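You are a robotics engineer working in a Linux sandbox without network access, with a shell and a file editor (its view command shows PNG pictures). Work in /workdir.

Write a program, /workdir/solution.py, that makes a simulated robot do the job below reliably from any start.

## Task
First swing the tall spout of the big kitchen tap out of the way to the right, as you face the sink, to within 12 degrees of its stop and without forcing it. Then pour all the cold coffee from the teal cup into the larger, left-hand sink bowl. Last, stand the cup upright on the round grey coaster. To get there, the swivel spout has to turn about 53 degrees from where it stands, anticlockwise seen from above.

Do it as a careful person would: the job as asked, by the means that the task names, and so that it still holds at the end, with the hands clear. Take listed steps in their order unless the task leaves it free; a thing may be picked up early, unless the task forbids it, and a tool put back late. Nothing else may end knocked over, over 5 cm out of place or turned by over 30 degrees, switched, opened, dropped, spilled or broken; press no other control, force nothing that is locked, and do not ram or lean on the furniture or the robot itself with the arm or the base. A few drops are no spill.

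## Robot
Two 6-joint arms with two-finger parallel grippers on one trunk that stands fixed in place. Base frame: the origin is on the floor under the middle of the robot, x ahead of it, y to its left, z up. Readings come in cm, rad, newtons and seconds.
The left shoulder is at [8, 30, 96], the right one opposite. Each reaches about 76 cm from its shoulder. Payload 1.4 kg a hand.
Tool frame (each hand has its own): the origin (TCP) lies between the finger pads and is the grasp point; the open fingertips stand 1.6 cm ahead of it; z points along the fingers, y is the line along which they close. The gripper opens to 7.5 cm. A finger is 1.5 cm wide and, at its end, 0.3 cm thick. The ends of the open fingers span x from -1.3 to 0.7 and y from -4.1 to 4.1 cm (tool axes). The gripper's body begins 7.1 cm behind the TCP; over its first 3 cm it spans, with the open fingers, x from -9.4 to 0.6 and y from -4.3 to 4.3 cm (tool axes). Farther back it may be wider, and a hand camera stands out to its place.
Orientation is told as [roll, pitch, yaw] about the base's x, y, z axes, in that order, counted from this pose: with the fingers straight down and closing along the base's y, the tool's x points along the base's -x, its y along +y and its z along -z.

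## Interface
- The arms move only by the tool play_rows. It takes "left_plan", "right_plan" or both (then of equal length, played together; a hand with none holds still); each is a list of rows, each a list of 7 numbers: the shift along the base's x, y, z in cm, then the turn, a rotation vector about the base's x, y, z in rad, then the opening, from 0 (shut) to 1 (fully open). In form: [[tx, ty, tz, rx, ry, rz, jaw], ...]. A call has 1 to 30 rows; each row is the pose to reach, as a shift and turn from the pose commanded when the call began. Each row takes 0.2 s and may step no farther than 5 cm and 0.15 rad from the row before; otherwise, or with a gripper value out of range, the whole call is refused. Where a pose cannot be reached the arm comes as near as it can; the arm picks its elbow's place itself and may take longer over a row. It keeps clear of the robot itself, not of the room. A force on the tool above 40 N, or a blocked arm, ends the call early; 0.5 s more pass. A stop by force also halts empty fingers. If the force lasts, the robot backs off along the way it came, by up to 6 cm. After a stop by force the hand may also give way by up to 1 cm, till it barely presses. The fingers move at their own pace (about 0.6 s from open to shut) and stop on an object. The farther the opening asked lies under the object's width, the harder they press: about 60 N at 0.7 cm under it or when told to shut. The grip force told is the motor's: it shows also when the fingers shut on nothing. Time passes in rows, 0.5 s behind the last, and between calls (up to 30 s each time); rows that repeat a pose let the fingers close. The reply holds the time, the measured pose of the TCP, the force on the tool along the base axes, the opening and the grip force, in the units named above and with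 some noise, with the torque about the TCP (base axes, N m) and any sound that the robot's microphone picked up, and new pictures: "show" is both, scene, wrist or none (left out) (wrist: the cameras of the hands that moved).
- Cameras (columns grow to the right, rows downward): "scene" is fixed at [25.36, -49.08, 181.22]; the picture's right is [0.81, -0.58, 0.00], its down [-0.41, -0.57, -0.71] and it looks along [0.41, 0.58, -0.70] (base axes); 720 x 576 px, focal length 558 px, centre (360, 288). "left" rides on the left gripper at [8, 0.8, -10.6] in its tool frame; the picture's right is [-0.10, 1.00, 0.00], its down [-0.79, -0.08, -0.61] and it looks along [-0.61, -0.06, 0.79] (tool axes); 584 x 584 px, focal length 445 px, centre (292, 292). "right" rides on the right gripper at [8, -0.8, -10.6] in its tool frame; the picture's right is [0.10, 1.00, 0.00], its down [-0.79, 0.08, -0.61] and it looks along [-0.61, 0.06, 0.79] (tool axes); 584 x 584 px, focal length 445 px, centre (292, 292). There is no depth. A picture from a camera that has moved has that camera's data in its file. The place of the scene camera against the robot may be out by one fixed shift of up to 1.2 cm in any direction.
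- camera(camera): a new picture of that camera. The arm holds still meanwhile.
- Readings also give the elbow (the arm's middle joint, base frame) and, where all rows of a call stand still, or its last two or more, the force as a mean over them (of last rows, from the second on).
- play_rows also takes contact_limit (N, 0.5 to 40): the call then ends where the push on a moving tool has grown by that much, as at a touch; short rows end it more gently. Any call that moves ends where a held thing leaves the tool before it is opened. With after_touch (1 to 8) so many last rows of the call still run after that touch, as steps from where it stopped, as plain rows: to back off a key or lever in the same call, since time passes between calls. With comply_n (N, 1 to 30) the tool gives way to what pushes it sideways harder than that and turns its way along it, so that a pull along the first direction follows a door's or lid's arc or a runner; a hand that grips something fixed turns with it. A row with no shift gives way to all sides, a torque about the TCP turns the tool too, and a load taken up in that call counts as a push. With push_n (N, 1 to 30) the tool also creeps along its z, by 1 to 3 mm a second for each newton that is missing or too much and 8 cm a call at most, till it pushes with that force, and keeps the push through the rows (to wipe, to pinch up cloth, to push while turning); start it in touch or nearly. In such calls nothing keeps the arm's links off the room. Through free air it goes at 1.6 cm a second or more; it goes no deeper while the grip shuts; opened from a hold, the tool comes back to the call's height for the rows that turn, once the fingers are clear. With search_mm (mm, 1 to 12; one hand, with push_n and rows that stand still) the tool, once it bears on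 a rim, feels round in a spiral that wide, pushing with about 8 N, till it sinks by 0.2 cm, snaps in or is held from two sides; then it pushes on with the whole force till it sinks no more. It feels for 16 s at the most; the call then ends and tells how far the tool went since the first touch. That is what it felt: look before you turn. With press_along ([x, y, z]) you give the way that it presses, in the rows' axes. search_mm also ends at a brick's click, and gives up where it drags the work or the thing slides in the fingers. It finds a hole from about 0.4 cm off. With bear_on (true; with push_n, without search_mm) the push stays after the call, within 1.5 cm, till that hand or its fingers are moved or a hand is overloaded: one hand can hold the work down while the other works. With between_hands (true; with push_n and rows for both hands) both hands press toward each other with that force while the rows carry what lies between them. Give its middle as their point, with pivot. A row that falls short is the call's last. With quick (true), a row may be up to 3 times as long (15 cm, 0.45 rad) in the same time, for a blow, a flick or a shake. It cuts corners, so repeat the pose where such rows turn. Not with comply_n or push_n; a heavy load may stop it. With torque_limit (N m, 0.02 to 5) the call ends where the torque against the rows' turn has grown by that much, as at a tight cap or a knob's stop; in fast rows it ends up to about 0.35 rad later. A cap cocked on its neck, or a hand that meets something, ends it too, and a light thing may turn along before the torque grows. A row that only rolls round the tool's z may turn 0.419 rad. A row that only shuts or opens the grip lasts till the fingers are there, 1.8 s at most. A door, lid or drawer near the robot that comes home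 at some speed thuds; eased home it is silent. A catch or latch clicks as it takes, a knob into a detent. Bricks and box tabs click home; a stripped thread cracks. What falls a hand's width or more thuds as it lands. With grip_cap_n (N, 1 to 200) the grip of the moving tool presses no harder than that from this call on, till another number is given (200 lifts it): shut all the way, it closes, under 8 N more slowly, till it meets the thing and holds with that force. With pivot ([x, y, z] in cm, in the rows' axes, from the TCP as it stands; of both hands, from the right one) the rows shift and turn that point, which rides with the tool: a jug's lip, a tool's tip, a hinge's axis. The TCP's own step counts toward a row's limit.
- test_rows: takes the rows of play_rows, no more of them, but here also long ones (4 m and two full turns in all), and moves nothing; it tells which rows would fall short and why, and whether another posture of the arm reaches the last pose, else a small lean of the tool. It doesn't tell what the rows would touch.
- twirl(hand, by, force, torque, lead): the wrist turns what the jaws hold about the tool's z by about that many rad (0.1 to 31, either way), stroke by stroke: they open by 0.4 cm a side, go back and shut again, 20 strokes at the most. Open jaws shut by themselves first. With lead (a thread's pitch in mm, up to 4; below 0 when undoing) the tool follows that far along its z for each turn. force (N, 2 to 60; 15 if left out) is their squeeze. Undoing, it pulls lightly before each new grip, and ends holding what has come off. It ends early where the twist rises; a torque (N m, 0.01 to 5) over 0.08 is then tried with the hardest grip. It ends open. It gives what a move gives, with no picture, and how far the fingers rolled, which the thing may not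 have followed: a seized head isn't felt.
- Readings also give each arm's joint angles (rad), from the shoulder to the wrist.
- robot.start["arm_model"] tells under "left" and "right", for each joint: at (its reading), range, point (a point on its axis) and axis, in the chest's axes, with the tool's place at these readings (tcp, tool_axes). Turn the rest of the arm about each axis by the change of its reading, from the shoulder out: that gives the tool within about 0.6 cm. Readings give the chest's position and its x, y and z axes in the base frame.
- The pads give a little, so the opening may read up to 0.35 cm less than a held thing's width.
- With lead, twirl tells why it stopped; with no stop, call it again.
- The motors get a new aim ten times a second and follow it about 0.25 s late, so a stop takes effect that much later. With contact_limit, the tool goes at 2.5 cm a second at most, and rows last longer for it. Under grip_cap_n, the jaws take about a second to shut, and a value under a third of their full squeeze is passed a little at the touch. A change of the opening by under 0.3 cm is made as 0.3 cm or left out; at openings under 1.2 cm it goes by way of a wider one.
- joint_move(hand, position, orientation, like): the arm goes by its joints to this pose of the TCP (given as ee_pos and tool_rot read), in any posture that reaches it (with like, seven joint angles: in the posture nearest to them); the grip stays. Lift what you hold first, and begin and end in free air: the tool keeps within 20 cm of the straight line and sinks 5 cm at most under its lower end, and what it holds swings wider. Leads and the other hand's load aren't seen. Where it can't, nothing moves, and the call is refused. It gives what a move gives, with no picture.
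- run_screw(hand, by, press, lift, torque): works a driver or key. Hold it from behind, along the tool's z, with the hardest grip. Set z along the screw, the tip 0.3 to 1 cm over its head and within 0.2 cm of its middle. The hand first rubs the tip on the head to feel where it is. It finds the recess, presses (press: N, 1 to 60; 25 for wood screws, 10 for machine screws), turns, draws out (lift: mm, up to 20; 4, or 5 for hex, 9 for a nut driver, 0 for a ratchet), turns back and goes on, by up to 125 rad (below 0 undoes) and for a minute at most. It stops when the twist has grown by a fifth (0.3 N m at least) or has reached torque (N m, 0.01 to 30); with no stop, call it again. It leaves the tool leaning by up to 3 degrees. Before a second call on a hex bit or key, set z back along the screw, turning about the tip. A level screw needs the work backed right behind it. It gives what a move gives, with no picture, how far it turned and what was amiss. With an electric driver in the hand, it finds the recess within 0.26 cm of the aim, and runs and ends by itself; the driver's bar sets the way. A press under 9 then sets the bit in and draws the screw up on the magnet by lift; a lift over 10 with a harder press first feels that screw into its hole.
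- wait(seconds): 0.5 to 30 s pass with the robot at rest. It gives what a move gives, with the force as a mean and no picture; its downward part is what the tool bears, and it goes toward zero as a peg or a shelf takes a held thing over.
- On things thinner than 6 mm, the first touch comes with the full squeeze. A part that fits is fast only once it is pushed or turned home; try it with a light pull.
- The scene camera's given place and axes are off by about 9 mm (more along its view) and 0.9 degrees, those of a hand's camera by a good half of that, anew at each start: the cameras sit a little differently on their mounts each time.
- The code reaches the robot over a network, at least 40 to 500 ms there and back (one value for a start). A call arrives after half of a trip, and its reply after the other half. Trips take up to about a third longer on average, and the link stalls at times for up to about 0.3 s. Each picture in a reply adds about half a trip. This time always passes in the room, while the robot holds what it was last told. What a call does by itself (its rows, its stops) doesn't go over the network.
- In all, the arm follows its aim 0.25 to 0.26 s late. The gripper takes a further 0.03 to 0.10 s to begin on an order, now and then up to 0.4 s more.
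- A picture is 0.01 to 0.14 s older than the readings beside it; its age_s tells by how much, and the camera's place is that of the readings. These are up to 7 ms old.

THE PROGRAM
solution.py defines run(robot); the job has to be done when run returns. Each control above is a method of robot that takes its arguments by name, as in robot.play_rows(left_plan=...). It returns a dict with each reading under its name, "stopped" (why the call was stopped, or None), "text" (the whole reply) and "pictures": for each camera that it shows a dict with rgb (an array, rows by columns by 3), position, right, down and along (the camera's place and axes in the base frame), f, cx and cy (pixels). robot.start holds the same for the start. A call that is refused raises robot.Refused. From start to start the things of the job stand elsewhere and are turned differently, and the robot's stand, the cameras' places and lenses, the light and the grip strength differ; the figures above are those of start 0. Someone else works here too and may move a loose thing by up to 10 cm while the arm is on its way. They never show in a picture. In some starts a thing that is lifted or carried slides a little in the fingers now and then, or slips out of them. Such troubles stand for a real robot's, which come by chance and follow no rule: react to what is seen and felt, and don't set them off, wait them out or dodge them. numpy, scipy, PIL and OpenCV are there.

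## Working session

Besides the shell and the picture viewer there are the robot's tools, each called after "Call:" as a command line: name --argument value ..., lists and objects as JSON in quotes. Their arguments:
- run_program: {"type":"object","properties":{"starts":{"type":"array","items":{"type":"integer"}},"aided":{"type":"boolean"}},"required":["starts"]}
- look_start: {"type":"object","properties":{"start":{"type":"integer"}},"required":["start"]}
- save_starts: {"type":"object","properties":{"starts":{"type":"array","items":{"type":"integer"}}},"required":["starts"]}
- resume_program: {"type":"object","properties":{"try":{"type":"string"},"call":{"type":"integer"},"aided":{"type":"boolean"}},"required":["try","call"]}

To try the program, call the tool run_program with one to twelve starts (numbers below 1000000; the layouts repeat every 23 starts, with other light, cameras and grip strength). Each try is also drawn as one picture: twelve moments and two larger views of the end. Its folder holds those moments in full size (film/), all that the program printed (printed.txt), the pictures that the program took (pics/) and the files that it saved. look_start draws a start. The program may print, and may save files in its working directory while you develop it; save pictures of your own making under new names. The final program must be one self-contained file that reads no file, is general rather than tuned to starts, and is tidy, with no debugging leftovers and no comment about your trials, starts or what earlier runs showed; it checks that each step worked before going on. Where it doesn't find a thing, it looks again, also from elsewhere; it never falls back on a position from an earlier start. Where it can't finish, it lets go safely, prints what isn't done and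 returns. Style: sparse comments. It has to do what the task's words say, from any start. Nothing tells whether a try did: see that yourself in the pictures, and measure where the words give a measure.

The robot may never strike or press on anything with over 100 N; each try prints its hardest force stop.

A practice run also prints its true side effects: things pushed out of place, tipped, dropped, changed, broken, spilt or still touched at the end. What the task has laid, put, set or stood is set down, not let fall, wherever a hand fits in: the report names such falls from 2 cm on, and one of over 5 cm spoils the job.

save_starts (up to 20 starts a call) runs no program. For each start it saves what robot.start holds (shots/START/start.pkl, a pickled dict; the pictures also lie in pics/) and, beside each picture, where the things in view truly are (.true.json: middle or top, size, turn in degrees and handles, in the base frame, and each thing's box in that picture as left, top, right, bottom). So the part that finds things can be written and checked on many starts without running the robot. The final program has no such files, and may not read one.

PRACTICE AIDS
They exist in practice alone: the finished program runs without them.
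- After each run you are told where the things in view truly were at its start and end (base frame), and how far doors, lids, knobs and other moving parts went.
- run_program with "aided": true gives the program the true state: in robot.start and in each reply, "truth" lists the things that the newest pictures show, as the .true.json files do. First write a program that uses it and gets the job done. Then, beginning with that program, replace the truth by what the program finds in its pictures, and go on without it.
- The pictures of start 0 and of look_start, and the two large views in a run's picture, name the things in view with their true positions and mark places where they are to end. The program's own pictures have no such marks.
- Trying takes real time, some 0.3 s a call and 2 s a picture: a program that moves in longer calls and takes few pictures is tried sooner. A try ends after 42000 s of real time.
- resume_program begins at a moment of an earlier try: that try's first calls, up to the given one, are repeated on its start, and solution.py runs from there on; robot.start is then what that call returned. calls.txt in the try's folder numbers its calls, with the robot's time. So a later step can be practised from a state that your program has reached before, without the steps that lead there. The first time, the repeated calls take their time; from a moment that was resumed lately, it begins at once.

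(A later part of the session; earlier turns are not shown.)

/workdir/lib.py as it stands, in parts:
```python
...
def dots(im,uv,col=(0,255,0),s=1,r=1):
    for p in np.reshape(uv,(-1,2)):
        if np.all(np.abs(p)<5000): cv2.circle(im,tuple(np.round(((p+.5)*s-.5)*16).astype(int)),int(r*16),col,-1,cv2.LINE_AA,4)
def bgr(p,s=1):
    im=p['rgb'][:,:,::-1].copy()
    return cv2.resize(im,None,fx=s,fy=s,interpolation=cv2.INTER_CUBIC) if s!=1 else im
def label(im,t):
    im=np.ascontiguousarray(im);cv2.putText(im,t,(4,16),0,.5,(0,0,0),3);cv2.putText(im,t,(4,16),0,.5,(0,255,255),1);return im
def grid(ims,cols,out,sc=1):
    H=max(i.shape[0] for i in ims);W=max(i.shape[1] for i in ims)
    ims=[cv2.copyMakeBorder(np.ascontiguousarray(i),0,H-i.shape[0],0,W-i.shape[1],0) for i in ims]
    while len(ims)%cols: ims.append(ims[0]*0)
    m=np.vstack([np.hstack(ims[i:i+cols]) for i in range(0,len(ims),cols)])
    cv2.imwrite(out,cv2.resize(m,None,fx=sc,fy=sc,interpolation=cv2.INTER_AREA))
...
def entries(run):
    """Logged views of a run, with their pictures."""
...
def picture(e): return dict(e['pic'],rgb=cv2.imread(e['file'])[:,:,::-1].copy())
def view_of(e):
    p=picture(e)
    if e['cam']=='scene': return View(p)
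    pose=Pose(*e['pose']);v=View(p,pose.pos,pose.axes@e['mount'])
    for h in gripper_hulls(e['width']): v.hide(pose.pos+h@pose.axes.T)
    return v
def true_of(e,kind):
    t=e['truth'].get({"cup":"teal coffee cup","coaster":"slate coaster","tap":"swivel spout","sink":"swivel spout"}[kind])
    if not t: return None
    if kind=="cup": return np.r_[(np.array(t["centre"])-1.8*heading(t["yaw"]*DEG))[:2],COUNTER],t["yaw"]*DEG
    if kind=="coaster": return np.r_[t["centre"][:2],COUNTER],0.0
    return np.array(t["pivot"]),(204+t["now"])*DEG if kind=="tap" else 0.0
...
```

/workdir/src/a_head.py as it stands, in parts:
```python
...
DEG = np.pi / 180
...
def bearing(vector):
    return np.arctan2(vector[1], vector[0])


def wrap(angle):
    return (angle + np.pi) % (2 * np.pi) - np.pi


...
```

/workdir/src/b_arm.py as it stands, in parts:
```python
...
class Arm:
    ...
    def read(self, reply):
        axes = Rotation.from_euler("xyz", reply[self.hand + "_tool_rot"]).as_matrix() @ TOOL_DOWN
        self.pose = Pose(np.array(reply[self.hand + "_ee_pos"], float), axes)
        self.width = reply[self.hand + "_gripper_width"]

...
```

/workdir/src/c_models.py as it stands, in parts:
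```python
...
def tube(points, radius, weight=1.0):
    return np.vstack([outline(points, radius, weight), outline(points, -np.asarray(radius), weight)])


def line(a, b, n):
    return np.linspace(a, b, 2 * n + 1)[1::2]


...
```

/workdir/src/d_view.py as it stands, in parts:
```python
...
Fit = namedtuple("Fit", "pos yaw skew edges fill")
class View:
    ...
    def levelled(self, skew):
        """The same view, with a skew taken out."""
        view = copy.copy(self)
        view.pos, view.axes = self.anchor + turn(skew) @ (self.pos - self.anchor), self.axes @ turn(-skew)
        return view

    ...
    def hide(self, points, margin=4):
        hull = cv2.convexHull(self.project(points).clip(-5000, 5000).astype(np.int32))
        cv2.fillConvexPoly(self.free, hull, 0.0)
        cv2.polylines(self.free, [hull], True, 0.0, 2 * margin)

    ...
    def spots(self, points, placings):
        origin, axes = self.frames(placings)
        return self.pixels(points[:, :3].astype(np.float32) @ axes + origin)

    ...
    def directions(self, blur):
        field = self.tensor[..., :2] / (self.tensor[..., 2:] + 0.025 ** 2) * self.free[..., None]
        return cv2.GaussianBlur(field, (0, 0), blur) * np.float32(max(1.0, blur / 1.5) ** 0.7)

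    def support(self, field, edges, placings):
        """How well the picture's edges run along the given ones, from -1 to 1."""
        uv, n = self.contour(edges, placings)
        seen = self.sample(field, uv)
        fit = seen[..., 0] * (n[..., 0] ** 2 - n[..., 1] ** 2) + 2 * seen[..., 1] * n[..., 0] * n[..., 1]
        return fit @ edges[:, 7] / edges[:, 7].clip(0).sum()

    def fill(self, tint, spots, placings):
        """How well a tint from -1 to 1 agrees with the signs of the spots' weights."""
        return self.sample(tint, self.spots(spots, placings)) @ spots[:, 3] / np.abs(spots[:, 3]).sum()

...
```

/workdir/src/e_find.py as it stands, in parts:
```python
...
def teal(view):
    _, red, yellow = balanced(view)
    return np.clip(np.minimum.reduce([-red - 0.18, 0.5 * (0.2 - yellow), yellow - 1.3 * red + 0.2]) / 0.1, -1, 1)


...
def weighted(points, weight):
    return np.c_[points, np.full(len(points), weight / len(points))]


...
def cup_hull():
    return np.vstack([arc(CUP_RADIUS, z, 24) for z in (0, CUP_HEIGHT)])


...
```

Call:
run_program --starts '[68,80,73,67,57,69]' --aided true

```text
start 68: the program ran to its end; ended at 162 s after 61 calls; force stops 0; side effects: none; picture: runs/016_start68/film.png
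truly, at the start (base frame, cm): swivel spout middle [84.0, -13.7, 113.7], turned to -35.0 degrees (shut -49.0, open 21.0); teal coffee cup middle [56.1, 26.9, 95.8], turned -87.0 degrees; sink middle [64.3, -6.6, 77.5], turned -90.0 degrees; slate coaster middle [41.3, 21.3, 91.8], turned -113.0 degrees; blue sponge middle [60.0, -28.7, 88.9]; sink stopper middle [56.0, 2.0, 69.4], turned -90.0 degrees; fork middle [68.8, 14.8, 102.6], turned -90.0 degrees; fork middle [70.3, 14.9, 102.5], turned -90.0 degrees; cutlery drawer middle [59.6, 42.3, 77.7], slid to 0.0 (shut 0.0, open 44.5)
truly, at the end (base frame, cm): swivel spout middle [85.8, -20.8, 113.7], turned to 15.6 degrees (shut -49.0, open 21.0); teal coffee cup middle [41.5, 19.5, 96.4], turned -73.0 degrees; sink middle [64.3, -6.6, 77.5], turned -90.0 degrees; slate coaster middle [41.3, 21.3, 91.8], turned -113.0 degrees; blue sponge middle [60.0, -28.7, 88.9]; fork middle [67.3, 17.7, 102.4], turned 90.0 degrees; green bowl middle [70.1, 32.1, 99.6], turned -91.0 degrees; fork middle [68.8, 14.8, 102.6], turned -90.0 degrees; cutlery drawer middle [59.6, 42.3, 77.7], slid to 0.0 (shut 0.0, open 44.5)
truly, parts that move: swivel spout turns from -49 (shut) to 21 (open) degrees: -35 at the start, -35.3 to 15.6 on the way, 15.6 at the end; cutlery drawer slides from 0 (shut) to 445 (open) mm: 0 at the start, 0 to 0 on the way, 0 at the end; tap lever turns from 0 (shut) to 48 (open) degrees: 0 at the start, 0 to 0 on the way, 0 at the end; hand soap pump slides from 0 (shut) to 12 (open) mm: -0 at the start, -0 to -0 on the way, -0 at the end; counter soap pump slides from 0 (shut) to 13 (open) mm: -0 at the start, -0 to -0 on the way, -0 at the end
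The spout has been swung by about 51 degrees.
The cup has been tipped by about 111 degrees over the big bowl.
The cup stands on the coaster.

start 80: the program ran to its end; ended at 192 s after 88 calls; force stops 0; side effects: none; picture: runs/016_start80/film.png
truly, at the start (base frame, cm): swivel spout middle [79.0, 11.3, 113.7], turned to -35.0 degrees (shut -49.0, open 21.0); teal coffee cup middle [49.2, 46.5, 95.8], turned 63.0 degrees; sink middle [59.3, 18.4, 77.5], turned -90.0 degrees; slate coaster middle [33.4, 58.8, 91.8], turned -86.0 degrees; blue sponge middle [55.0, -3.7, 88.9]; sink stopper middle [51.0, 27.0, 69.4], turned -90.0 degrees; fork middle [63.8, 39.8, 102.6], turned -90.0 degrees; fork middle [62.3, 42.7, 102.4], turned 90.0 degrees; fork middle [65.3, 39.9, 102.5], turned -90.0 degrees; disposer plate middle [56.7, -19.3, 59.4], turned to 0.0 degrees (shut 0.0, open 360.0); pink rag middle [43.9, -49.1, 92.2], its own corners [[47.6, -37.6, 92.0], [56.3, -46.9, 91.8], [44.2, -62.6, 91.9], [30.7, -48.0, 91.9]], 86% lying open; dessert spoon middle [67.7, -38.4, 100.8], turned 93.0 degrees; red serving spoon middle [66.7, 43.5, 106.4], turned 103.0 degrees; dessert spoon middle [69.1, -38.4, 100.8], turned 94.0 degrees; green bowl middle [65.1, 57.1, 99.6], turned -91.0 degrees; red bowl middle [72.9, 55.6, 102.4], turned -94.0 degrees
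truly, at the end (base frame, cm): swivel spout middle [81.0, 4.0, 113.7], turned to 17.3 degrees (shut -49.0, open 21.0); teal coffee cup middle [33.9, 60.2, 96.4], turned 59.0 degrees; sink middle [59.3, 18.4, 77.5], turned -90.0 degrees; slate coaster middle [33.4, 58.8, 91.8], turned -86.0 degrees; pink rag middle [43.9, -49.1, 92.2], its own corners [[47.6, -37.6, 92.0], [56.3, -46.9, 91.8], [44.2, -62.6, 91.9], [30.7, -48.0, 91.9]], 86% lying open; fork middle [62.3, 42.7, 102.4], turned 90.0 degrees; fork middle [63.8, 39.8, 102.6], turned -90.0 degrees; dessert spoon middle [64.8, -38.4, 100.8], turned 92.0 degrees; fork middle [65.3, 39.9, 102.5], turned -90.0 degrees; dessert spoon middle [66.2, -38.4, 100.8], turned 93.0 degrees; dessert spoon middle [67.7, -38.4, 100.8], turned 93.0 degrees; red serving spoon middle [66.7, 43.5, 106.4], turned 103.0 degrees; blue sponge middle [55.0, -3.7, 88.9]; dessert spoon middle [69.1, -38.4, 100.8], turned 94.0 degrees
truly, parts that move: swivel spout turns from -49 (shut) to 21 (open) degrees: -35 at the start, -35 to 17.3 on the way, 17.3 at the end; disposer plate turns from 0 (shut) to 360 (open) degrees: 0 at the start, 0 to 0 on the way, 0 at the end; counter soap pump slides from 0 (shut) to 13 (open) mm: -0 at the start, -0 to -0 on the way, -0 at the end; cutlery drawer slides from 0 (shut) to 445 (open) mm: 0 at the start, 0 to 0 on the way, 0 at the end; tap lever turns from 0 (shut) to 48 (open) degrees: 0 at the start, 0 to 0 on the way, 0 at the end; hand soap pump slides from 0 (shut) to 12 (open) mm: -0 at the start, -0 to -0 on the way, -0 at the end; filter tap lever turns from 0 (shut) to 50 (open) degrees: -0 at the start, -0 to -0 on the way, -0 at the end
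The spout has been swung by about 53 degrees.
Taking the cup anew: the cup has slid in the fingers
The cup has been tipped by about 108 degrees over the big bowl.
The cup stands on the coaster.

start 73: the program ran to its end; ended at 214 s after 101 calls; force stops 0; side effects: cup teal tipped; spilled 4 ml or g; cup teal was dropped, not set down; something was spilt; picture: runs/016_start73/film.png
truly, at the start (base frame, cm): swivel spout middle [79.0, 11.3, 113.7], turned to -35.0 degrees (shut -49.0, open 21.0); teal coffee cup middle [50.8, 52.4, 95.8], turned -16.0 degrees; sink middle [59.3, 18.4, 77.5], turned -90.0 degrees; slate coaster middle [35.6, 52.0, 91.8], turned 69.0 degrees; blue sponge middle [55.0, -3.7, 88.9]; sink stopper middle [51.0, 27.0, 69.4], turned -90.0 degrees; fork middle [63.8, 39.8, 102.6], turned -90.0 degrees; fork middle [62.3, 42.7, 102.4], turned 90.0 degrees; fork middle [65.3, 39.9, 102.5], turned -90.0 degrees; dessert spoon middle [64.8, -38.4, 100.8], turned 92.0 degrees; dessert spoon middle [66.2, -38.4, 100.8], turned 93.0 degrees; disposer plate middle [56.7, -19.3, 59.4], turned to 0.0 degrees (shut 0.0, open 360.0); pink rag middle [43.9, -49.1, 92.2], its own corners [[47.6, -37.6, 92.0], [56.3, -46.9, 91.8], [44.2, -62.6, 91.9], [30.7, -48.0, 91.9]], 86% lying open; dessert spoon middle [67.7, -38.4, 100.8], turned 93.0 degrees; red serving spoon middle [66.7, 43.5, 106.4], turned 103.0 degrees; dessert spoon middle [69.1, -38.4, 100.8], turned 94.0 degrees
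truly, at the end (base frame, cm): swivel spout middle [81.0, 4.0, 113.7], turned to 17.3 degrees (shut -49.0, open 21.0); teal coffee cup middle [50.4, 5.9, 70.8], turned -177.0 degrees; sink middle [59.3, 18.4, 77.5], turned -90.0 degrees; slate coaster middle [35.6, 52.0, 91.8], turned 69.0 degrees; pink rag middle [43.9, -49.1, 92.2], its own corners [[47.6, -37.6, 92.0], [56.3, -46.9, 91.8], [44.2, -62.6, 91.9], [30.7, -48.0, 91.9]], 86% lying open; fork middle [62.3, 42.7, 102.4], turned 90.0 degrees; fork middle [63.8, 39.8, 102.6], turned -90.0 degrees; dessert spoon middle [64.8, -38.4, 100.8], turned 92.0 degrees; fork middle [65.3, 39.9, 102.5], turned -90.0 degrees; dessert spoon middle [66.2, -38.4, 100.8], turned 93.0 degrees; clean sign magnet middle [30.3, -50.5, 72.5], turned -90.0 degrees; dessert spoon middle [67.7, -38.4, 100.8], turned 93.0 degrees; red serving spoon middle [66.7, 43.5, 106.4], turned 103.0 degrees; blue sponge middle [55.0, -3.7, 88.9]; dessert spoon middle [69.1, -38.4, 100.8], turned 94.0 degrees
truly, parts that move: swivel spout turns from -49 (shut) to 21 (open) degrees: -35 at the start, -35 to 17.3 on the way, 17.3 at the end; disposer plate turns from 0 (shut) to 360 (open) degrees: 0 at the start, 0 to 0 on the way, 0 at the end; cutlery drawer slides from 0 (shut) to 445 (open) mm: 0 at the start, 0 to 0 on the way, 0 at the end; tap lever turns from 0 (shut) to 48 (open) degrees: 0 at the start, 0 to 0 on the way, 0 at the end; hand soap pump slides from 0 (shut) to 12 (open) mm: -0 at the start, -0 to -0 on the way, -0 at the end; counter soap pump slides from 0 (shut) to 13 (open) mm: -0 at the start, -0 to -0 on the way, -0 at the end; filter tap lever turns from 0 (shut) to 50 (open) degrees: -0 at the start, -0 to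 -0 on the way, -0 at the end
   STOPPED 15 stopped in row 1 (right hand): the force on the tool changed by as much as was asked; the commanded pose now lies on the row's line, as far along as the tool got
   STOPPED 25 stopped in row 2 (right hand): the force on the tool changed by as much as was asked; the commanded pose now lies on the row's line, as far along as the tool got
The spout has been swung by about 53 degrees.
Taking the cup anew: the cup has slid in the fingers
Taking the cup anew: the cup has slid in the fingers
   STOPPED 87 stopped in row 6 (left hand): the held thing left the tool; the commanded pose is now the measured one
Taking the cup anew: stopped in row 6 (left hand): the held thing left the tool; the commanded pose is now the measured one
Stopped: the cup was not found standing on the counter
Not done: pour the coffee into the big bowl; stand the cup on the coaster.

start 67: the program ran to its end; ended at 213 s after 83 calls; force stops 0; side effects: none; picture: runs/016_start67/film.png
truly, at the start (base frame, cm): swivel spout middle [79.0, 11.3, 113.7], turned to -35.0 degrees (shut -49.0, open 21.0); teal coffee cup middle [50.2, 48.1, 95.8], turned -24.0 degrees; sink middle [59.3, 18.4, 77.5], turned -90.0 degrees; slate coaster middle [33.1, 59.7, 91.8], turned -178.0 degrees; blue sponge middle [55.0, -3.7, 88.9]; sink stopper middle [51.0, 27.0, 69.4], turned -90.0 degrees; fork middle [63.8, 39.8, 102.6], turned -90.0 degrees; fork middle [62.3, 42.7, 102.4], turned 90.0 degrees; fork middle [65.3, 39.9, 102.5], turned -90.0 degrees; dessert spoon middle [64.8, -38.4, 100.8], turned 92.0 degrees; disposer plate middle [56.7, -19.3, 59.4], turned to 0.0 degrees (shut 0.0, open 360.0); dessert spoon middle [66.2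, -38.4, 100.8], turned 93.0 degrees; red serving spoon middle [66.7, 43.5, 106.4], turned 103.0 degrees; pink rag middle [43.9, -49.1, 92.2], its own corners [[47.6, -37.6, 92.0], [56.3, -46.9, 91.8], [44.2, -62.6, 91.9], [30.7, -48.0, 91.9]], 86% lying open; dessert spoon middle [67.7, -38.4, 100.8], turned 93.0 degrees; dessert spoon middle [69.1, -38.4, 100.8], turned 94.0 degrees
truly, at the end (base frame, cm): swivel spout middle [80.9, 4.1, 113.7], turned to 16.3 degrees (shut -49.0, open 21.0); teal coffee cup middle [34.6, 59.6, 96.4], turned 2.0 degrees; sink middle [59.3, 18.4, 77.5], turned -90.0 degrees; slate coaster middle [33.1, 59.7, 91.8], turned -178.0 degrees; pink rag middle [43.9, -49.1, 92.2], its own corners [[47.6, -37.6, 92.0], [56.3, -46.9, 91.8], [44.2, -62.6, 91.9], [30.7, -48.0, 91.9]], 86% lying open; fork middle [62.3, 42.7, 102.4], turned 90.0 degrees; fork middle [63.8, 39.8, 102.6], turned -90.0 degrees; dessert spoon middle [64.8, -38.4, 100.8], turned 92.0 degrees; fork middle [65.3, 39.9, 102.5], turned -90.0 degrees; dessert spoon middle [66.2, -38.4, 100.8], turned 93.0 degrees; clean sign magnet middle [30.3, -50.5, 72.5], turned -90.0 degrees; dessert spoon middle [67.7, -38.4, 100.8], turned 93.0 degrees; red serving spoon middle [66.7, 43.5, 106.4], turned 103.0 degrees; dessert spoon middle [69.1, -38.4, 100.8], turned 94.0 degrees; blue sponge middle [55.0, -3.7, 88.9]
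truly, parts that move: swivel spout turns from -49 (shut) to 21 (open) degrees: -35 at the start, -35 to 16.3 on the way, 16.3 at the end; disposer plate turns from 0 (shut) to 360 (open) degrees: 0 at the start, 0 to 0 on the way, 0 at the end; cutlery drawer slides from 0 (shut) to 445 (open) mm: 0 at the start, 0 to 0 on the way, 0 at the end; tap lever turns from 0 (shut) to 48 (open) degrees: 0 at the start, 0 to 0 on the way, 0 at the end; hand soap pump slides from 0 (shut) to 12 (open) mm: -0 at the start, -0 to -0 on the way, -0 at the end; counter soap pump slides from 0 (shut) to 13 (open) mm: -0 at the start, -0 to -0 on the way, -0 at the end; filter tap lever turns from 0 (shut) to 50 (open) degrees: -0 at the start, -0 to -0 on the way, -0 at the end
   STOPPED 15 stopped in row 1 (right hand): the force on the tool changed by as much as was asked; the commanded pose now lies on the row's line, as far along as the tool got
   STOPPED 25 stopped in row 1 (right hand): the force on the tool changed by as much as was asked; the commanded pose now lies on the row's line, as far along as the tool got
The spout has been swung by about 51 degrees.
The cup has been tipped by about 111 degrees over the big bowl.
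The cup stands on the coaster.

start 57: the program ran to its end; ended at 170 s after 65 calls; force stops 0; side effects: none; picture: runs/016_start57/film.png
truly, at the start (base frame, cm): swivel spout middle [79.0, 11.3, 113.7], turned to -35.0 degrees (shut -49.0, open 21.0); teal coffee cup middle [49.2, 46.5, 95.8], turned 63.0 degrees; sink middle [59.3, 18.4, 77.5], turned -90.0 degrees; slate coaster middle [33.4, 58.8, 91.8], turned -86.0 degrees; blue sponge middle [55.0, -3.7, 88.9]; sink stopper middle [51.0, 27.0, 69.4], turned -90.0 degrees; fork middle [63.8, 39.8, 102.6], turned -90.0 degrees; fork middle [62.3, 42.7, 102.4], turned 90.0 degrees; fork middle [65.3, 39.9, 102.5], turned -90.0 degrees; dessert spoon middle [64.8, -38.4, 100.8], turned 92.0 degrees; disposer plate middle [56.7, -19.3, 59.4], turned to 0.0 degrees (shut 0.0, open 360.0); dessert spoon middle [66.2, -38.4, 100.8], turned 93.0 degrees; pink rag middle [43.9, -49.1, 92.2], its own corners [[47.6, -37.6, 92.0], [56.3, -46.9, 91.8], [44.2, -62.6, 91.9], [30.7, -48.0, 91.9]], 86% lying open; dessert spoon middle [67.7, -38.4, 100.8], turned 93.0 degrees; red serving spoon middle [66.7, 43.5, 106.4], turned 103.0 degrees; dessert spoon middle [69.1, -38.4, 100.8], turned 94.0 degrees
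truly, at the end (base frame, cm): swivel spout middle [81.0, 4.0, 113.7], turned to 17.6 degrees (shut -49.0, open 21.0); teal coffee cup middle [33.7, 60.7, 96.4], turned 77.0 degrees; sink middle [59.3, 18.4, 77.5], turned -90.0 degrees; slate coaster middle [33.4, 58.8, 91.8], turned -86.0 degrees; pink rag middle [43.9, -49.1, 92.2], its own corners [[47.6, -37.6, 92.0], [56.3, -46.9, 91.8], [44.2, -62.6, 91.9], [30.7, -48.0, 91.9]], 86% lying open; fork middle [62.3, 42.7, 102.4], turned 90.0 degrees; fork middle [63.8, 39.8, 102.6], turned -90.0 degrees; dessert spoon middle [64.8, -38.4, 100.8], turned 92.0 degrees; fork middle [65.3, 39.9, 102.5], turned -90.0 degrees; dessert spoon middle [66.2, -38.4, 100.8], turned 93.0 degrees; clean sign magnet middle [30.3, -50.5, 72.5], turned -90.0 degrees; dessert spoon middle [67.7, -38.4, 100.8], turned 93.0 degrees; red serving spoon middle [66.7, 43.5, 106.4], turned 103.0 degrees; blue sponge middle [55.0, -3.7, 88.9]; dessert spoon middle [69.1, -38.4, 100.8], turned 94.0 degrees
truly, parts that move: swivel spout turns from -49 (shut) to 21 (open) degrees: -35 at the start, -35 to 17.6 on the way, 17.6 at the end; disposer plate turns from 0 (shut) to 360 (open) degrees: 0 at the start, 0 to 0 on the way, 0 at the end; cutlery drawer slides from 0 (shut) to 445 (open) mm: 0 at the start, 0 to 0 on the way, 0 at the end; tap lever turns from 0 (shut) to 48 (open) degrees: 0 at the start, 0 to 0 on the way, 0 at the end; hand soap pump slides from 0 (shut) to 12 (open) mm: -0 at the start, -0 to -0 on the way, -0 at the end; counter soap pump slides from 0 (shut) to 13 (open) mm: -0 at the start, -0 to -0 on the way, -0 at the end
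The spout has been swung by about 52 degrees.
The cup has been tipped by about 110 degrees over the big bowl.
The cup stands on the coaster.

start 69: the program ran to its end; ended at 143 s after 63 calls; force stops 0; side effects: none; picture: runs/016_start69/film.png
truly, at the start (base frame, cm): swivel spout middle [89.0, -13.7, 113.7], turned to -35.0 degrees (shut -49.0, open 21.0); teal coffee cup middle [61.0, 25.9, 95.8], turned -105.0 degrees; sink middle [69.3, -6.6, 77.5], turned -90.0 degrees; slate coaster middle [47.3, 25.2, 91.8], turned 102.0 degrees; blue sponge middle [65.0, -28.7, 88.9]; cutlery drawer middle [64.6, 42.3, 77.7], slid to 0.0 (shut 0.0, open 44.5)
truly, at the end (base frame, cm): swivel spout middle [90.7, -20.6, 113.7], turned to 13.6 degrees (shut -49.0, open 21.0); teal coffee cup middle [47.5, 23.8, 96.4], turned -107.0 degrees; sink middle [69.3, -6.6, 77.5], turned -90.0 degrees; slate coaster middle [47.3, 25.2, 91.8], turned 101.0 degrees; blue sponge middle [65.0, -28.7, 88.9]
truly, parts that move: swivel spout turns from -49 (shut) to 21 (open) degrees: -35 at the start, -35.7 to 13.6 on the way, 13.6 at the end; cutlery drawer slides from 0 (shut) to 445 (open) mm: 0 at the start, 0 to 0 on the way, 0 at the end; tap lever turns from 0 (shut) to 48 (open) degrees: 0 at the start, 0 to 0 on the way, 0 at the end; hand soap pump slides from 0 (shut) to 12 (open) mm: -0 at the start, -0 to -0 on the way, -0 at the end; counter soap pump slides from 0 (shut) to 13 (open) mm: -0 at the start, -0 to -0 on the way, -0 at the end
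The spout has been swung by about 49 degrees.
The cup has been tipped by about 108 degrees over the big bowl.
The cup stands on the coaster.
```

```bash
cd /workdir && sed 's/swing_spout\///; s/ trim.*//' runs/016_start73/full.txt | cut -c1-165 | sed -n '12,24p'; echo ...; sed 's/ F \[.*trim.*//' runs/016_start73/full.txt | grep -vE "settle|look_at|survey|follow_c" | cut -c1-150 | awk '/swung by/{p=1} p' | head -75
```

```text
FIT tap #11 right ok pos [87.67  9.93 92.79] yaw 168.2 skew [0.9 3.5 0.6] edges 0.58 fill 0.63 yawerr -0.8 now -35.0 ERR [0.24 0.57 1.29]
   12 t26 lead_spout right [ 58.2  10.6 112.4] err [-0.05 -0.08 -0.2 ] [-0.2  0.1 -0. ] w 7.5 F [-2.9, -2.0, 0.3]
   13 t31 lead_spout right [ 64.9  15.9 112.4] err [ 0.02 -0.13  0.37] [ 0.2 -0.4  0.1] w 7.5 F [-12.4, -9.1, -2.9]
   14 t36 lead_spout/grip right [ 64.9  15.9 112.4] err [-0.02  0.06  0.21] [ 0.1 -0.4  0.3] w 3.04 F [-0.4, -1.0, 0.7]
   STOPPED 15 stopped in row 1 (right hand): the force on the tool changed by as much as was asked; the commanded pose now lies on the row's line, as far along as th
   15 t38 lead_spout right [ 64.8  15.7 112.6] err [0. 0. 0.] [0. 0. 0.] w 3.04 F [-8.5, -6.5, -2.2]
   16 t40 lead_spout right [ 64.8  15.7 112.6] err [-0.02 -0.05  0.48] [ 0.2 -0.3  0.1] w 7.44 F [-3.8, -3.5, -0.7]
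   17 t42 lead_spout right [ 58.1  10.4 112.6] err [ 0.14  0.03 -0.5 ] [-0.3  0.4 -0.2] w 7.44 F [5.4, 3.2, 1.2]
   18 t46 inspect_tap right [ 44.5   5.7 112.4] err [ 0.11 -0.05  0.22] [ 0.1 -0.5  0. ] w 7.44 F [-0.2, -1.9, -1.6]
FIT tap #19 right ok pos [87.19  9.95 92.45] yaw 169.2 skew [ 0.7  3.6 -0.5] edges 0.57 fill 0.68 yawerr -0.3 now -34.5 ERR [-0.29  0.38  0.95]
   20 t49 measure_tap/inspect_tap right [ 53.7   8.8 112.1] err [ 0.14 -0.05  0.24] [ 0.2 -0.4 -0.1] w 7.44 F [-4.9, -3.1, -2.8]
FIT tap #21 right ok pos [87.59  9.79 92.69] yaw 169.4 skew [0.8 3.8 0.1] edges 0.56 fill 0.64 yawerr -0.1 now -34.5 ERR [0.09 0.11 1.19]
   22 t53 lead_spout right [ 57.9  10.  112.3] err [ 0.   -0.07 -0.25] [-0.3  0.1 -0.2] w 7.44 F [-0.5, -1.5, 2.0]
...
The spout has been swung by about 53 degrees.
   44 t116 swing_spout/park right [ 28. -30. 107.] err [-0.03 -0.13  0.07] [-1.1  0.6 -0.2] w 7.5
FIT coaster #45 scene ok pos [34.95 50.64 91.59] yaw 172.8 skew [0.  0.1 0. ] edges 0.81 fill 0.76 ERR [-0.65 -1.36  0.09]
FIT coaster #47 left ok pos [35.71 52.09 91.41] yaw -144.7 skew [-1.3 -1.2  0.1] edges 0.89 fill 0.77 ERR [ 0.11  0.09 -0.09]
FIT coaster #48 scene NONE pos [39.19 64.01 91.51] yaw -164.1 skew [-0.2  0.1 -0.1] edges 0.27 fill 0.46 ERR [ 3.59 12.01  0.01]
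   49 t124 park left [ 28.  30. 107.] err [-0.06  0.04  0.03] [ 0.1 -0.3  0.2] w 7.5
FIT coaster #50 scene ok pos [34.89 50.67 91.62] yaw 172.9 skew [0.1 0.1 0. ] edges 0.81 fill 0.76 ERR [-0.71 -1.33  0.12]
FIT cup #51 scene ok pos [49.14 51.19 91.51] yaw 175.9 skew [-0.1  0.   0. ] edges 0.77 fill 0.71 ERR [ 0.07 -1.7   0.01]
FIT cup #53 left ok pos [48.88 51.98 91.36] yaw -153.8 skew [-4.7  0.5  0.1] edges 0.78 fill 0.83 ERR [-0.19 -0.92 -0.14]
FIT handle 172 ERR -172
   54 t132 pick_cup left [ 48.5  48.4 103.1] err [ 0.22  0.03 -0.51] [-0.   0.4  0.1] w 4.5
FIT cup #55 left ok pos [48.96 52.24 91.73] yaw -144.0 skew [-1.6 -0.3  0. ] edges 0.64 fill 0.72 ERR [-0.11 -0.66  0.23]
   56 t134 pick_cup/pinch left [ 49.4  48.9 101.9] err [ 0.13 -0.05 -0.26] [-0.2  0.4  0.1] w 4.5
   57 t136 pick_cup/pinch left [51.3 50.  97.9] err [ 0.13 -0.12 -0.2 ] [ 0.   0.3 -0. ] w 4.5
FIT held #58 ok rim [0.05 0.5  0.15] [1.8 1.7 0. ] edges 0.74 fill 0.91
   59 t138 pick_cup/pinch/grip left [51.3 50.  97.9] err [ 0.16 -0.04 -0.31] [0.2 0.3 0.2] w 1.3
FIT held #60 ok rim [-0.38 -0.05  0.33] [ 0.   2.1 -0.1] edges 0.74 fill 0.84
   61 t140 pick_cup left [51.3 50.  97.9] err [ 0.27  0.07 -0.14] [ 0.5 -0.1  0.2] w 1.27
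   62 t143 pick_cup left [ 49.9  49.2 100.9] err [ 0.11 -0.05 -0.25] [-0.2  0.6 -0. ] w 0.78
   true cup [50.2, 52.0, 98.9] tilt 17 [93.1, 104.6] yaw -28.0 w 0.78 thought 3 off [-1.29 -1.6   0.28]
FIT held #63 ok rim [-0.05  0.17 -0.03] [-2.4 17.5  0. ] edges 0.75 fill 0.85
Taking the cup anew: the cup has slid in the fingers
   64 t146 let_go/carry left [50.8 49.2 99.6] err [ 0.12 -0.15 -0.05] [-0.1  0.3  0.1] w 0.78
   65 t149 let_go/set_down/carry left [50.8 49.2 97.6] err [ 0.08 -0.13  0.66] [ 0.2 -0.3  0.2] w 0.78
   66 t151 let_go/set_down left [50.8 49.2 97.6] err [ 0.04 -0.18  0.53] [ 0.3 -0.5  0.2] w 0.78
   67 t152 let_go/set_down left [50.8 49.2 98.1] err [ 0.07 -0.21  0.09] [-0.  -0.1  0.1] w 0.78
   68 t155 let_go/set_down/grip left [50.8 49.2 98.1] err [ 0.1  -0.3   0.06] [-0.1 -0.1  0. ] w 4.5
   69 t158 let_go/set_down left [ 47.7  48.1 104.1] err [ 0.39 -0.16  0.  ] [ 0.  -0.2  0.2] w 4.5
FIT cup #71 left ok pos [48.11 51.37 92.03] yaw -155.4 skew [-2.3  0.8 -0.1] edges 0.80 fill 0.75 ERR [-1.13 -0.73  0.53]
FIT handle -28 ERR 2
   72 t163 pick_cup left [ 45.   53.2 103.7] err [ 0.26 -0.11 -0.39] [-0.1  0.4 -0. ] w 4.5
FIT cup #73 left ok pos [48.54 51.75 91.85] yaw -166.1 skew [-2.1  0.7  0. ] edges 0.66 fill 0.71 ERR [-0.7  -0.35  0.35]
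   74 t165 pick_cup/pinch left [ 46.2  53.9 102. ] err [ 0.08  0.02 -0.42] [-0.1  0.4  0.2] w 4.5
   75 t167 pick_cup/pinch left [48.1 54.9 98. ] err [ 0.09 -0.06 -0.29] [-0.1  0.5  0.1] w 4.5
FIT held #76 ok rim [ 0.18 -0.11  0.31] [ 1.1  2.2 -0. ] edges 0.74 fill 0.87
   77 t170 pick_cup/pinch/grip left [48.1 54.9 98. ] err [ 0.32 -0.03 -0.25] [ 0.3 -0.2 -0.1] w 1.3
FIT held #78 ok rim [-0.4   0.09  0.24] [0.8 2.6 0.1] edges 0.77 fill 0.95
   79 t172 pick_cup left [48.1 54.9 98. ] err [ 0.36 -0.06 -0.16] [ 0.3 -0.4 -0.1] w 1.3
   80 t174 pick_cup left [ 46.6  54.2 101. ] err [ 0.12  0.05 -0.21] [0.3 0.8 0.2] w 0.81
   true cup [50.0, 50.7, 98.8] tilt 12 [93.3, 104.4] yaw -25.0 w 0.81 thought 2 off [-1.55 -0.47  0.19]
FIT held #81 ok rim [ 0.24 -0.22 -0.12] [ 1.9 11.4 -0. ] edges 0.76 fill 0.95
   82 t177 pour/carry left [ 44.8  54.6 101. ] err [ 0.06 -0.06 -0.08] [ 0.4  0.4 -0.1] w 0.81
   83 t181 pour/carry left [ 46.1  36.9 101. ] err [0.04 0.09 0.06] [ 0.4 -0.   0.5] w 0.31
   84 t186 pour left [ 60.   25.1 101.3] err [0.02 0.13 0.05] [0.3 0.3 0.3] w 0.31
   true cup [61.1, 21.3, 95.2] tilt 6 [90.3, 100.1] yaw -40.0 w 0.31 thought 2 off [-0.67 -0.48  4.47]
FIT held #85 ok rim [ 0.18  0.05 -3.39] [-6.7 -0.4 -0. ] edges 0.64 fill 0.94
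Taking the cup anew: the cup has slid in the fingers
   86 t192 let_go/leave_bowl/carry left [ 42.9  36.9 104.5] err [-0.3  -0.11 -0.47] [0.  1.4 0.2] w 0.31
   STOPPED 87 stopped in row 6 (left hand): the held thing left the tool; the commanded pose is now the measured one
    heard: thud
   87 t194 let_go/carry left [ 44.3  41.3 105.3] err [0. 0. 0.] [0. 0. 0.] w 0.0
Taking the cup anew: stopped in row 6 (left hand): the held thing left the tool; the commanded pose is now the measured one
   88 t195 let_go left [ 44.2  41.3 105.5] err [-0.03 -0.03 -0.18] [-0.1  0.4  0. ] w 0.0
FIT cup #90 left NONE pos [36.06 31.12 91.41] yaw 165.0 skew [-0.8  0.4  0.2] edges 0.17 fill 0.38 ERR [-16.14  25.12  -0.09]
FIT cup #91 scene NONE pos [33.54 51.29 91.5 ] yaw 173.7 skew [ 0. -0. -0.] edges 0.37 fill 0.04 ERR [-18.66  45.29  -0.  ]
FIT cup #93 left NONE pos [59.37 57.65 91.81] yaw -154.9 skew [-2.2  2.2  0.1] edges 0.52 fill 0.04 ERR [ 7.18 51.66  0.31]
FIT cup #95 left NONE pos [33.79 53.28 91.34] yaw -153.9 skew [ 3.4 -0.1 -0.1] edges 0.19 fill 0.45 ERR [-18.41  47.28  -0.16]
FIT cup #97 left NONE pos [61.88 56.26 91.69] yaw -149.1 skew [-2.1  1.6  0.2] edges 0.50 fill -0.06 ERR [ 9.69 50.26  0.19]
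FIT cup #99 scene NONE pos [33.51 51.29 91.51] yaw 173.7 skew [ 0. -0. -0.] edges 0.37 fill 0.05 ERR [-18.68  45.29   0.01]
Stopped: the cup was not found standing on the counter
   100 t213 withdraw/park left [ 28.  30. 107.] err [-0.09  0.13 -0.11] [ 0.1 -0.2  0.2] w 4.53
   101 t214 withdraw/park right [ 28. -30. 107.] err [-0.05 -0.14  0.11] [-1.   0.6 -0.3] w 7.5
Not done: pour the coffee into the big bowl; stand the cup on the coaster.
```

```bash
cd /workdir && cat > grips.py <<'EOF'
import re,glob,sys
for r in sorted(sum([glob.glob(a) for a in sys.argv[1:]],[])):
    try: L=open(r+'/full.txt').read().split('\n')
    except: continue
    out='';on=False;last=None
    for l in L:
        m=re.match(r'\s+(\d+) t(\d+) (\S*) left .* w ([\d.]+) F',l)
        if m:
            w=float(m[4]);who=m[3]
            if 'pinch/grip' in who and w<3: on=True;out+='\n      G%.2f'%w;last=w;continue
            if on:
                if w>3: on=False;continue
                if abs(w-last)>0.04: out+=' %s:%.2f'%({'pick_cup':'lift'}.get(who,who.replace('pour/leave_bowl','back').replace('stand_cup','st').replace('/carry','.c').replace('/set_down','.d')),w);last=w
        m=re.match(r'FIT held #\d+ ok rim \[(.*?)\] \[(.*?)\]',l)
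        if m and on:
            a=[float(x) for x in m[1].split()];b=[float(x) for x in m[2].split()]
            if abs(a[2])>0.45 or abs(b[1])>4: out+=' (dz%.1f r%.0f)'%(a[2],b[1])
        if 'left the tool' in l and 'STOPPED' in l: out+=' OUT';on=False
    print(r[5:].replace('_start','/'),out.replace('\n      ',' |',1).replace('\n      ',' || '))
EOF
python grips.py 'runs/01[0126]_*' | cut -c1-330
```

```text
010/11  |G1.01 pour.c:0.90 pour:0.78 (dz0.0 r7) pour:0.72 back:0.60 (dz-0.0 r4) || G1.17
010/14  |G1.19 pour:1.12 pour:0.99 (dz-0.2 r8)
010/15  |G0.95
010/16  |G1.14 back:1.09
010/17  |G1.19 lift:0.68 (dz-0.7 r12) || G1.00 pour.c:0.85 (dz-0.0 r10) pour:0.79 back:0.65
010/18  |G1.08 back:1.01 st/seek_coaster/follow_coaster:0.94 st.c:0.79 (dz0.0 r7)
010/19  |G1.09 OUT || G1.23 pour.c:1.19 back:1.03 (dz-0.2 r8)
010/20  |G0.99
010/21  |G1.08 back.c:0.84 st/seek_coaster/follow_coaster:0.68 (dz-0.1 r16) || G1.18
010/22  |G1.43 lift:1.08 (dz0.1 r4) pour.c:0.62 pour.c:0.46 (dz-1.7 r8) || G1.13
010/7  |G1.16 lift:0.89 (dz0.1 r6)
011/46  |G1.04 st.d.c:0.97
011/47  |G1.01 pour.c:0.58 (dz-1.8 r4) || G0.94 (dz-0.4 r6) pour.c:0.84 pour:0.79 (dz0.1 r7) st.c:0.72 (dz-0.5 r7)
011/48  |G1.26 lift:0.84 (dz-0.1 r11)
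011/49  |G1.20 lift:0.84 (dz-0.0 r9) pour:0.78 || G1.16 st.c:1.00 (dz-0.1 r5)
011/50  |G1.26 pour:1.20 back:0.81 (dz-0.3 r17) || G0.95 (dz0.2 r5)
011/51  |G1.14 lift:1.06 lift:0.84 (dz-0.0 r7)
011/52  |G0.99 (dz0.0 r5) (dz-0.1 r-4)
011/54  |G1.18 st.c:1.14
011/55  |G1.25 lift:0.96 (dz-0.1 r12) pour:0.77 (dz-0.1 r6) || G1.02 OUT || G1.12 pour.c:0.96 (dz-0.1 r6) pour:0.86 pour:0.74 (dz-0.1 r9) || G1.12 pour.c:1.06 back:0.80 (dz0.0 r10)
011/58  |G1.04 (dz-0.5 r-0)
011/59  |G1.16 pour:0.90 (dz-0.1 r12) back.c:0.84 (dz-0.0 r9) let_go.c:0.78 || G0.84 (dz-0.5 r10)
011/62  |G1.20 pour:1.15
012/49  |G1.02 lift:0.86 OUT || G1.10 lift:0.32 (dz-1.9 r17) || G1.30 lift:1.22 back:1.00 (dz-0.3 r8) st.c:0.90 (dz0.1 r5) || G1.00
012/57  |G1.19 pour:1.15 || G0.93 (dz0.2 r6)
012/61  |G1.03 (dz0.3 r5)
012/63  |G1.07 pour:0.93 (dz-0.1 r6) st.c:0.89 || G1.00 (dz0.3 r5) st.d.c:0.96
012/65  |G1.08 || G0.91 (dz-0.5 r6)
012/67  |G1.20 lift:1.16 back:1.10 back.c:1.06 (dz0.0 r6) || G0.97
016/57  |G1.00
016/67  |G1.27 st.c:1.23
016/68  |G1.32 pour:1.27
016/69  |G0.99 pour.c:0.82 (dz-0.0 r8) pour:0.75 st.c:0.68 (dz0.0 r7)
016/73  |G1.30 lift:0.78 (dz-0.0 r18) || G1.30 lift:0.81 (dz-0.1 r11) pour.c:0.31 (dz-3.4 r-0) OUT
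016/80  |G1.10 lift:0.32 (dz-0.8 r-2) (dz-2.4 r6) || G1.25 lift:0.93 (dz-0.2 r10) (dz0.2 r5) back:0.78
```

```bash
cd /workdir && grep -h "FIT handle" runs/009*/full.txt runs/01[0126]_*/full.txt | awk '{print $3"/"$5}' | tr '\n' ' '; cat > th.py <<'EOF'
from lib import *
import lib
rows=[]
for r in sorted(glob.glob('runs/009_*')+glob.glob('runs/01[0126]_*')):
    for e in entries(r):
        if 'follow_cup' in e['who'] and e['calls'] and e['calls'][0][0]=='cup' and e['calls'][0][4]:
            cup=Fit(*e['calls'][0][3]);view=view_of(e).levelled(cup.skew)
            loop = np.vstack([line([4, 0, 6.8], [6.4, 0, 6.8], 5), line([6.8, 0, 6.4], [6.8, 0, 2.6], 5), line([6.4, 0, 2.2], [4, 0, 2.2], 5)])
            edges = np.vstack([tube(part, 0.5) for part in np.split(loop, 3)])
            body = copy.copy(view);body.free = view.free.copy();body.hide(cup.pos + cup_hull())
            angles = np.arange(0, 360, 4) * DEG
            placings = np.array([np.r_[cup.pos, angle, 0, 0, 0] for angle in angles])
            front = np.cos(angles - bearing(view.pos - cup.pos)) > 0
            merit = np.where(front, *(v.support(v.directions(1.5), edges, placings) for v in (view, body)))
            merit += view.fill(teal(view) * body.free, weighted(loop, 1), placings)
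            t=true_of(e,'cup')[1];b=bearing(view.pos - cup.pos)
            rows.append((abs(wrap(t-b))/DEG,wrap(angles[merit.argmax()]-t)/DEG,merit.max(),merit[front].max(),merit[~front].max()))
rows.sort();print()
for r in rows:
    if r[0]<45 or r[0]>135 or abs(r[1])>15: print('from front %.0f err %.0f best %.2f front %.2f back %.2f'%r)
print(len(rows),min(r[2] for r in rows if 45<r[0]<135))
EOF
python th.py
```

```text
176/1 88/5 124/3 72/-3 56/-8 60/-5 -88/-3 -96/1 92/4 120/0 100/-1 100/-1 100/-1 100/-1 100/-1 144/153 176/1 168/105 164/112 176/122 72/-3 -48/0 -156/-6 -156/-6 -156/-6 84/2 76/3 -160/-3 -108/-5 -88/0 -132/2 168/-168 -44/3 -92/-5 -108/-6 88/0 -104/1 -112/-2 -112/-3 -92/4 56/-8 60/-4 148/100 172/-172 -28/3 -84/1 -96/1 144/153 176/1 -176/0 -176/0 -128/3 -120/1 176/1 88/5 116/5 96/-1 -152/-2 120/56 60/-4 136/108 40/-5 56/-8 -56/-119 64/1 -136/153 -48/0 -48/0 -44/-126 84/2 108/2 76/179 -108/-5 -112/0 -56/-32 164/-172 -156/-151 168/105 168/-168 -88/-1 -104/1 172/-172 -28/2 168/105 164/114 
from front 4 err 1 best 0.65 front 0.65 back 0.01
from front 5 err 1 best 0.74 front 0.74 back 0.02
from front 12 err 1 best 0.60 front 0.60 back 0.02
from front 15 err 1 best 0.59 front 0.59 back 0.05
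from front 24 err 0 best 0.54 front 0.54 back 0.00
from front 24 err 0 best 0.71 front 0.71 back 0.02
from front 26 err 0 best 0.12 front 0.12 back -0.07
from front 31 err -3 best 0.43 front 0.43 back 0.01
from front 32 err -2 best 0.33 front 0.33 back 0.01
from front 33 err -6 best 0.24 front 0.24 back 0.04
from front 34 err -6 best 0.21 front 0.21 back 0.02
from front 34 err -6 best 0.23 front 0.23 back 0.01
from front 132 err 105 best 0.32 front 0.32 back 0.28
from front 132 err 100 best 0.47 front 0.47 back 0.00
from front 132 err -151 best 0.11 front 0.11 back 0.05
from front 132 err 105 best 0.33 front 0.33 back 0.21
from front 133 err -124 best 0.09 front 0.09 back 0.07
from front 134 err 105 best 0.37 front 0.37 back 0.17
from front 134 err 108 best 0.42 front 0.42 back 0.01
from front 136 err -168 best 0.37 front 0.37 back 0.13
from front 138 err -168 best 0.46 front 0.46 back 0.12
from front 138 err -168 best 0.48 front 0.48 back 0.18
from front 139 err -172 best 0.23 front 0.23 back 0.15
from front 140 err -172 best 0.36 front 0.36 back 0.01
from front 142 err -172 best 0.03 front 0.03 back 0.01
from front 145 err 112 best 0.28 front 0.28 back 0.02
from front 147 err 114 best 0.47 front 0.47 back 0.01
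from front 150 err 122 best 0.19 front 0.19 back 0.08
from front 156 err -66 best 0.06 front -0.05 back 0.06
from front 160 err 153 best 0.06 front 0.06 back 0.02
from front 177 err 153 best 0.34 front 0.34 back 0.01
from front 177 err 153 best 0.38 front 0.38 back 0.01
93 0.0859034621467193
```

```bash
cd /workdir && cat > th2.py <<'EOF'
from lib import *
ims=[];H=[]
loop = np.vstack([line([4, 0, 6.8], [6.4, 0, 6.8], 5), line([6.8, 0, 6.4], [6.8, 0, 2.6], 5), line([6.4, 0, 2.2], [4, 0, 2.2], 5)])
for r in sorted(glob.glob('runs/009_*')+glob.glob('runs/01[0126]_*')):
    for e in entries(r):
        if 'follow_cup' in e['who'] and e['calls'] and e['calls'][0][0]=='cup' and e['calls'][0][4]:
            cup=Fit(*e['calls'][0][3]);view=view_of(e).levelled(cup.skew)
            t=true_of(e,'cup')[1];b=bearing(view.pos - cup.pos)
            H.append((e,tuple(cup),t))
            if abs(wrap(t-b))>130*DEG or abs(wrap(t-b))<6*DEG:
                im=bgr(picture(e));im[cv2.Canny((view.free*255).astype(np.uint8),50,100)>0]=(255,0,255)
                dots(im,view.spots(loop,np.r_[cup.pos,t,0,0,0][None])[0],r=1)
                ims.append(label(im[::-1,::-1][200:584,100:484],'%s %.0f'%(e['name'],wrap(t-b)/DEG)))
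pickle.dump(H,open('handles.pkl','wb'))
grid(ims[::2],4,'v/a.png',0.85)
EOF
python th2.py
```

```text
(no output)
```

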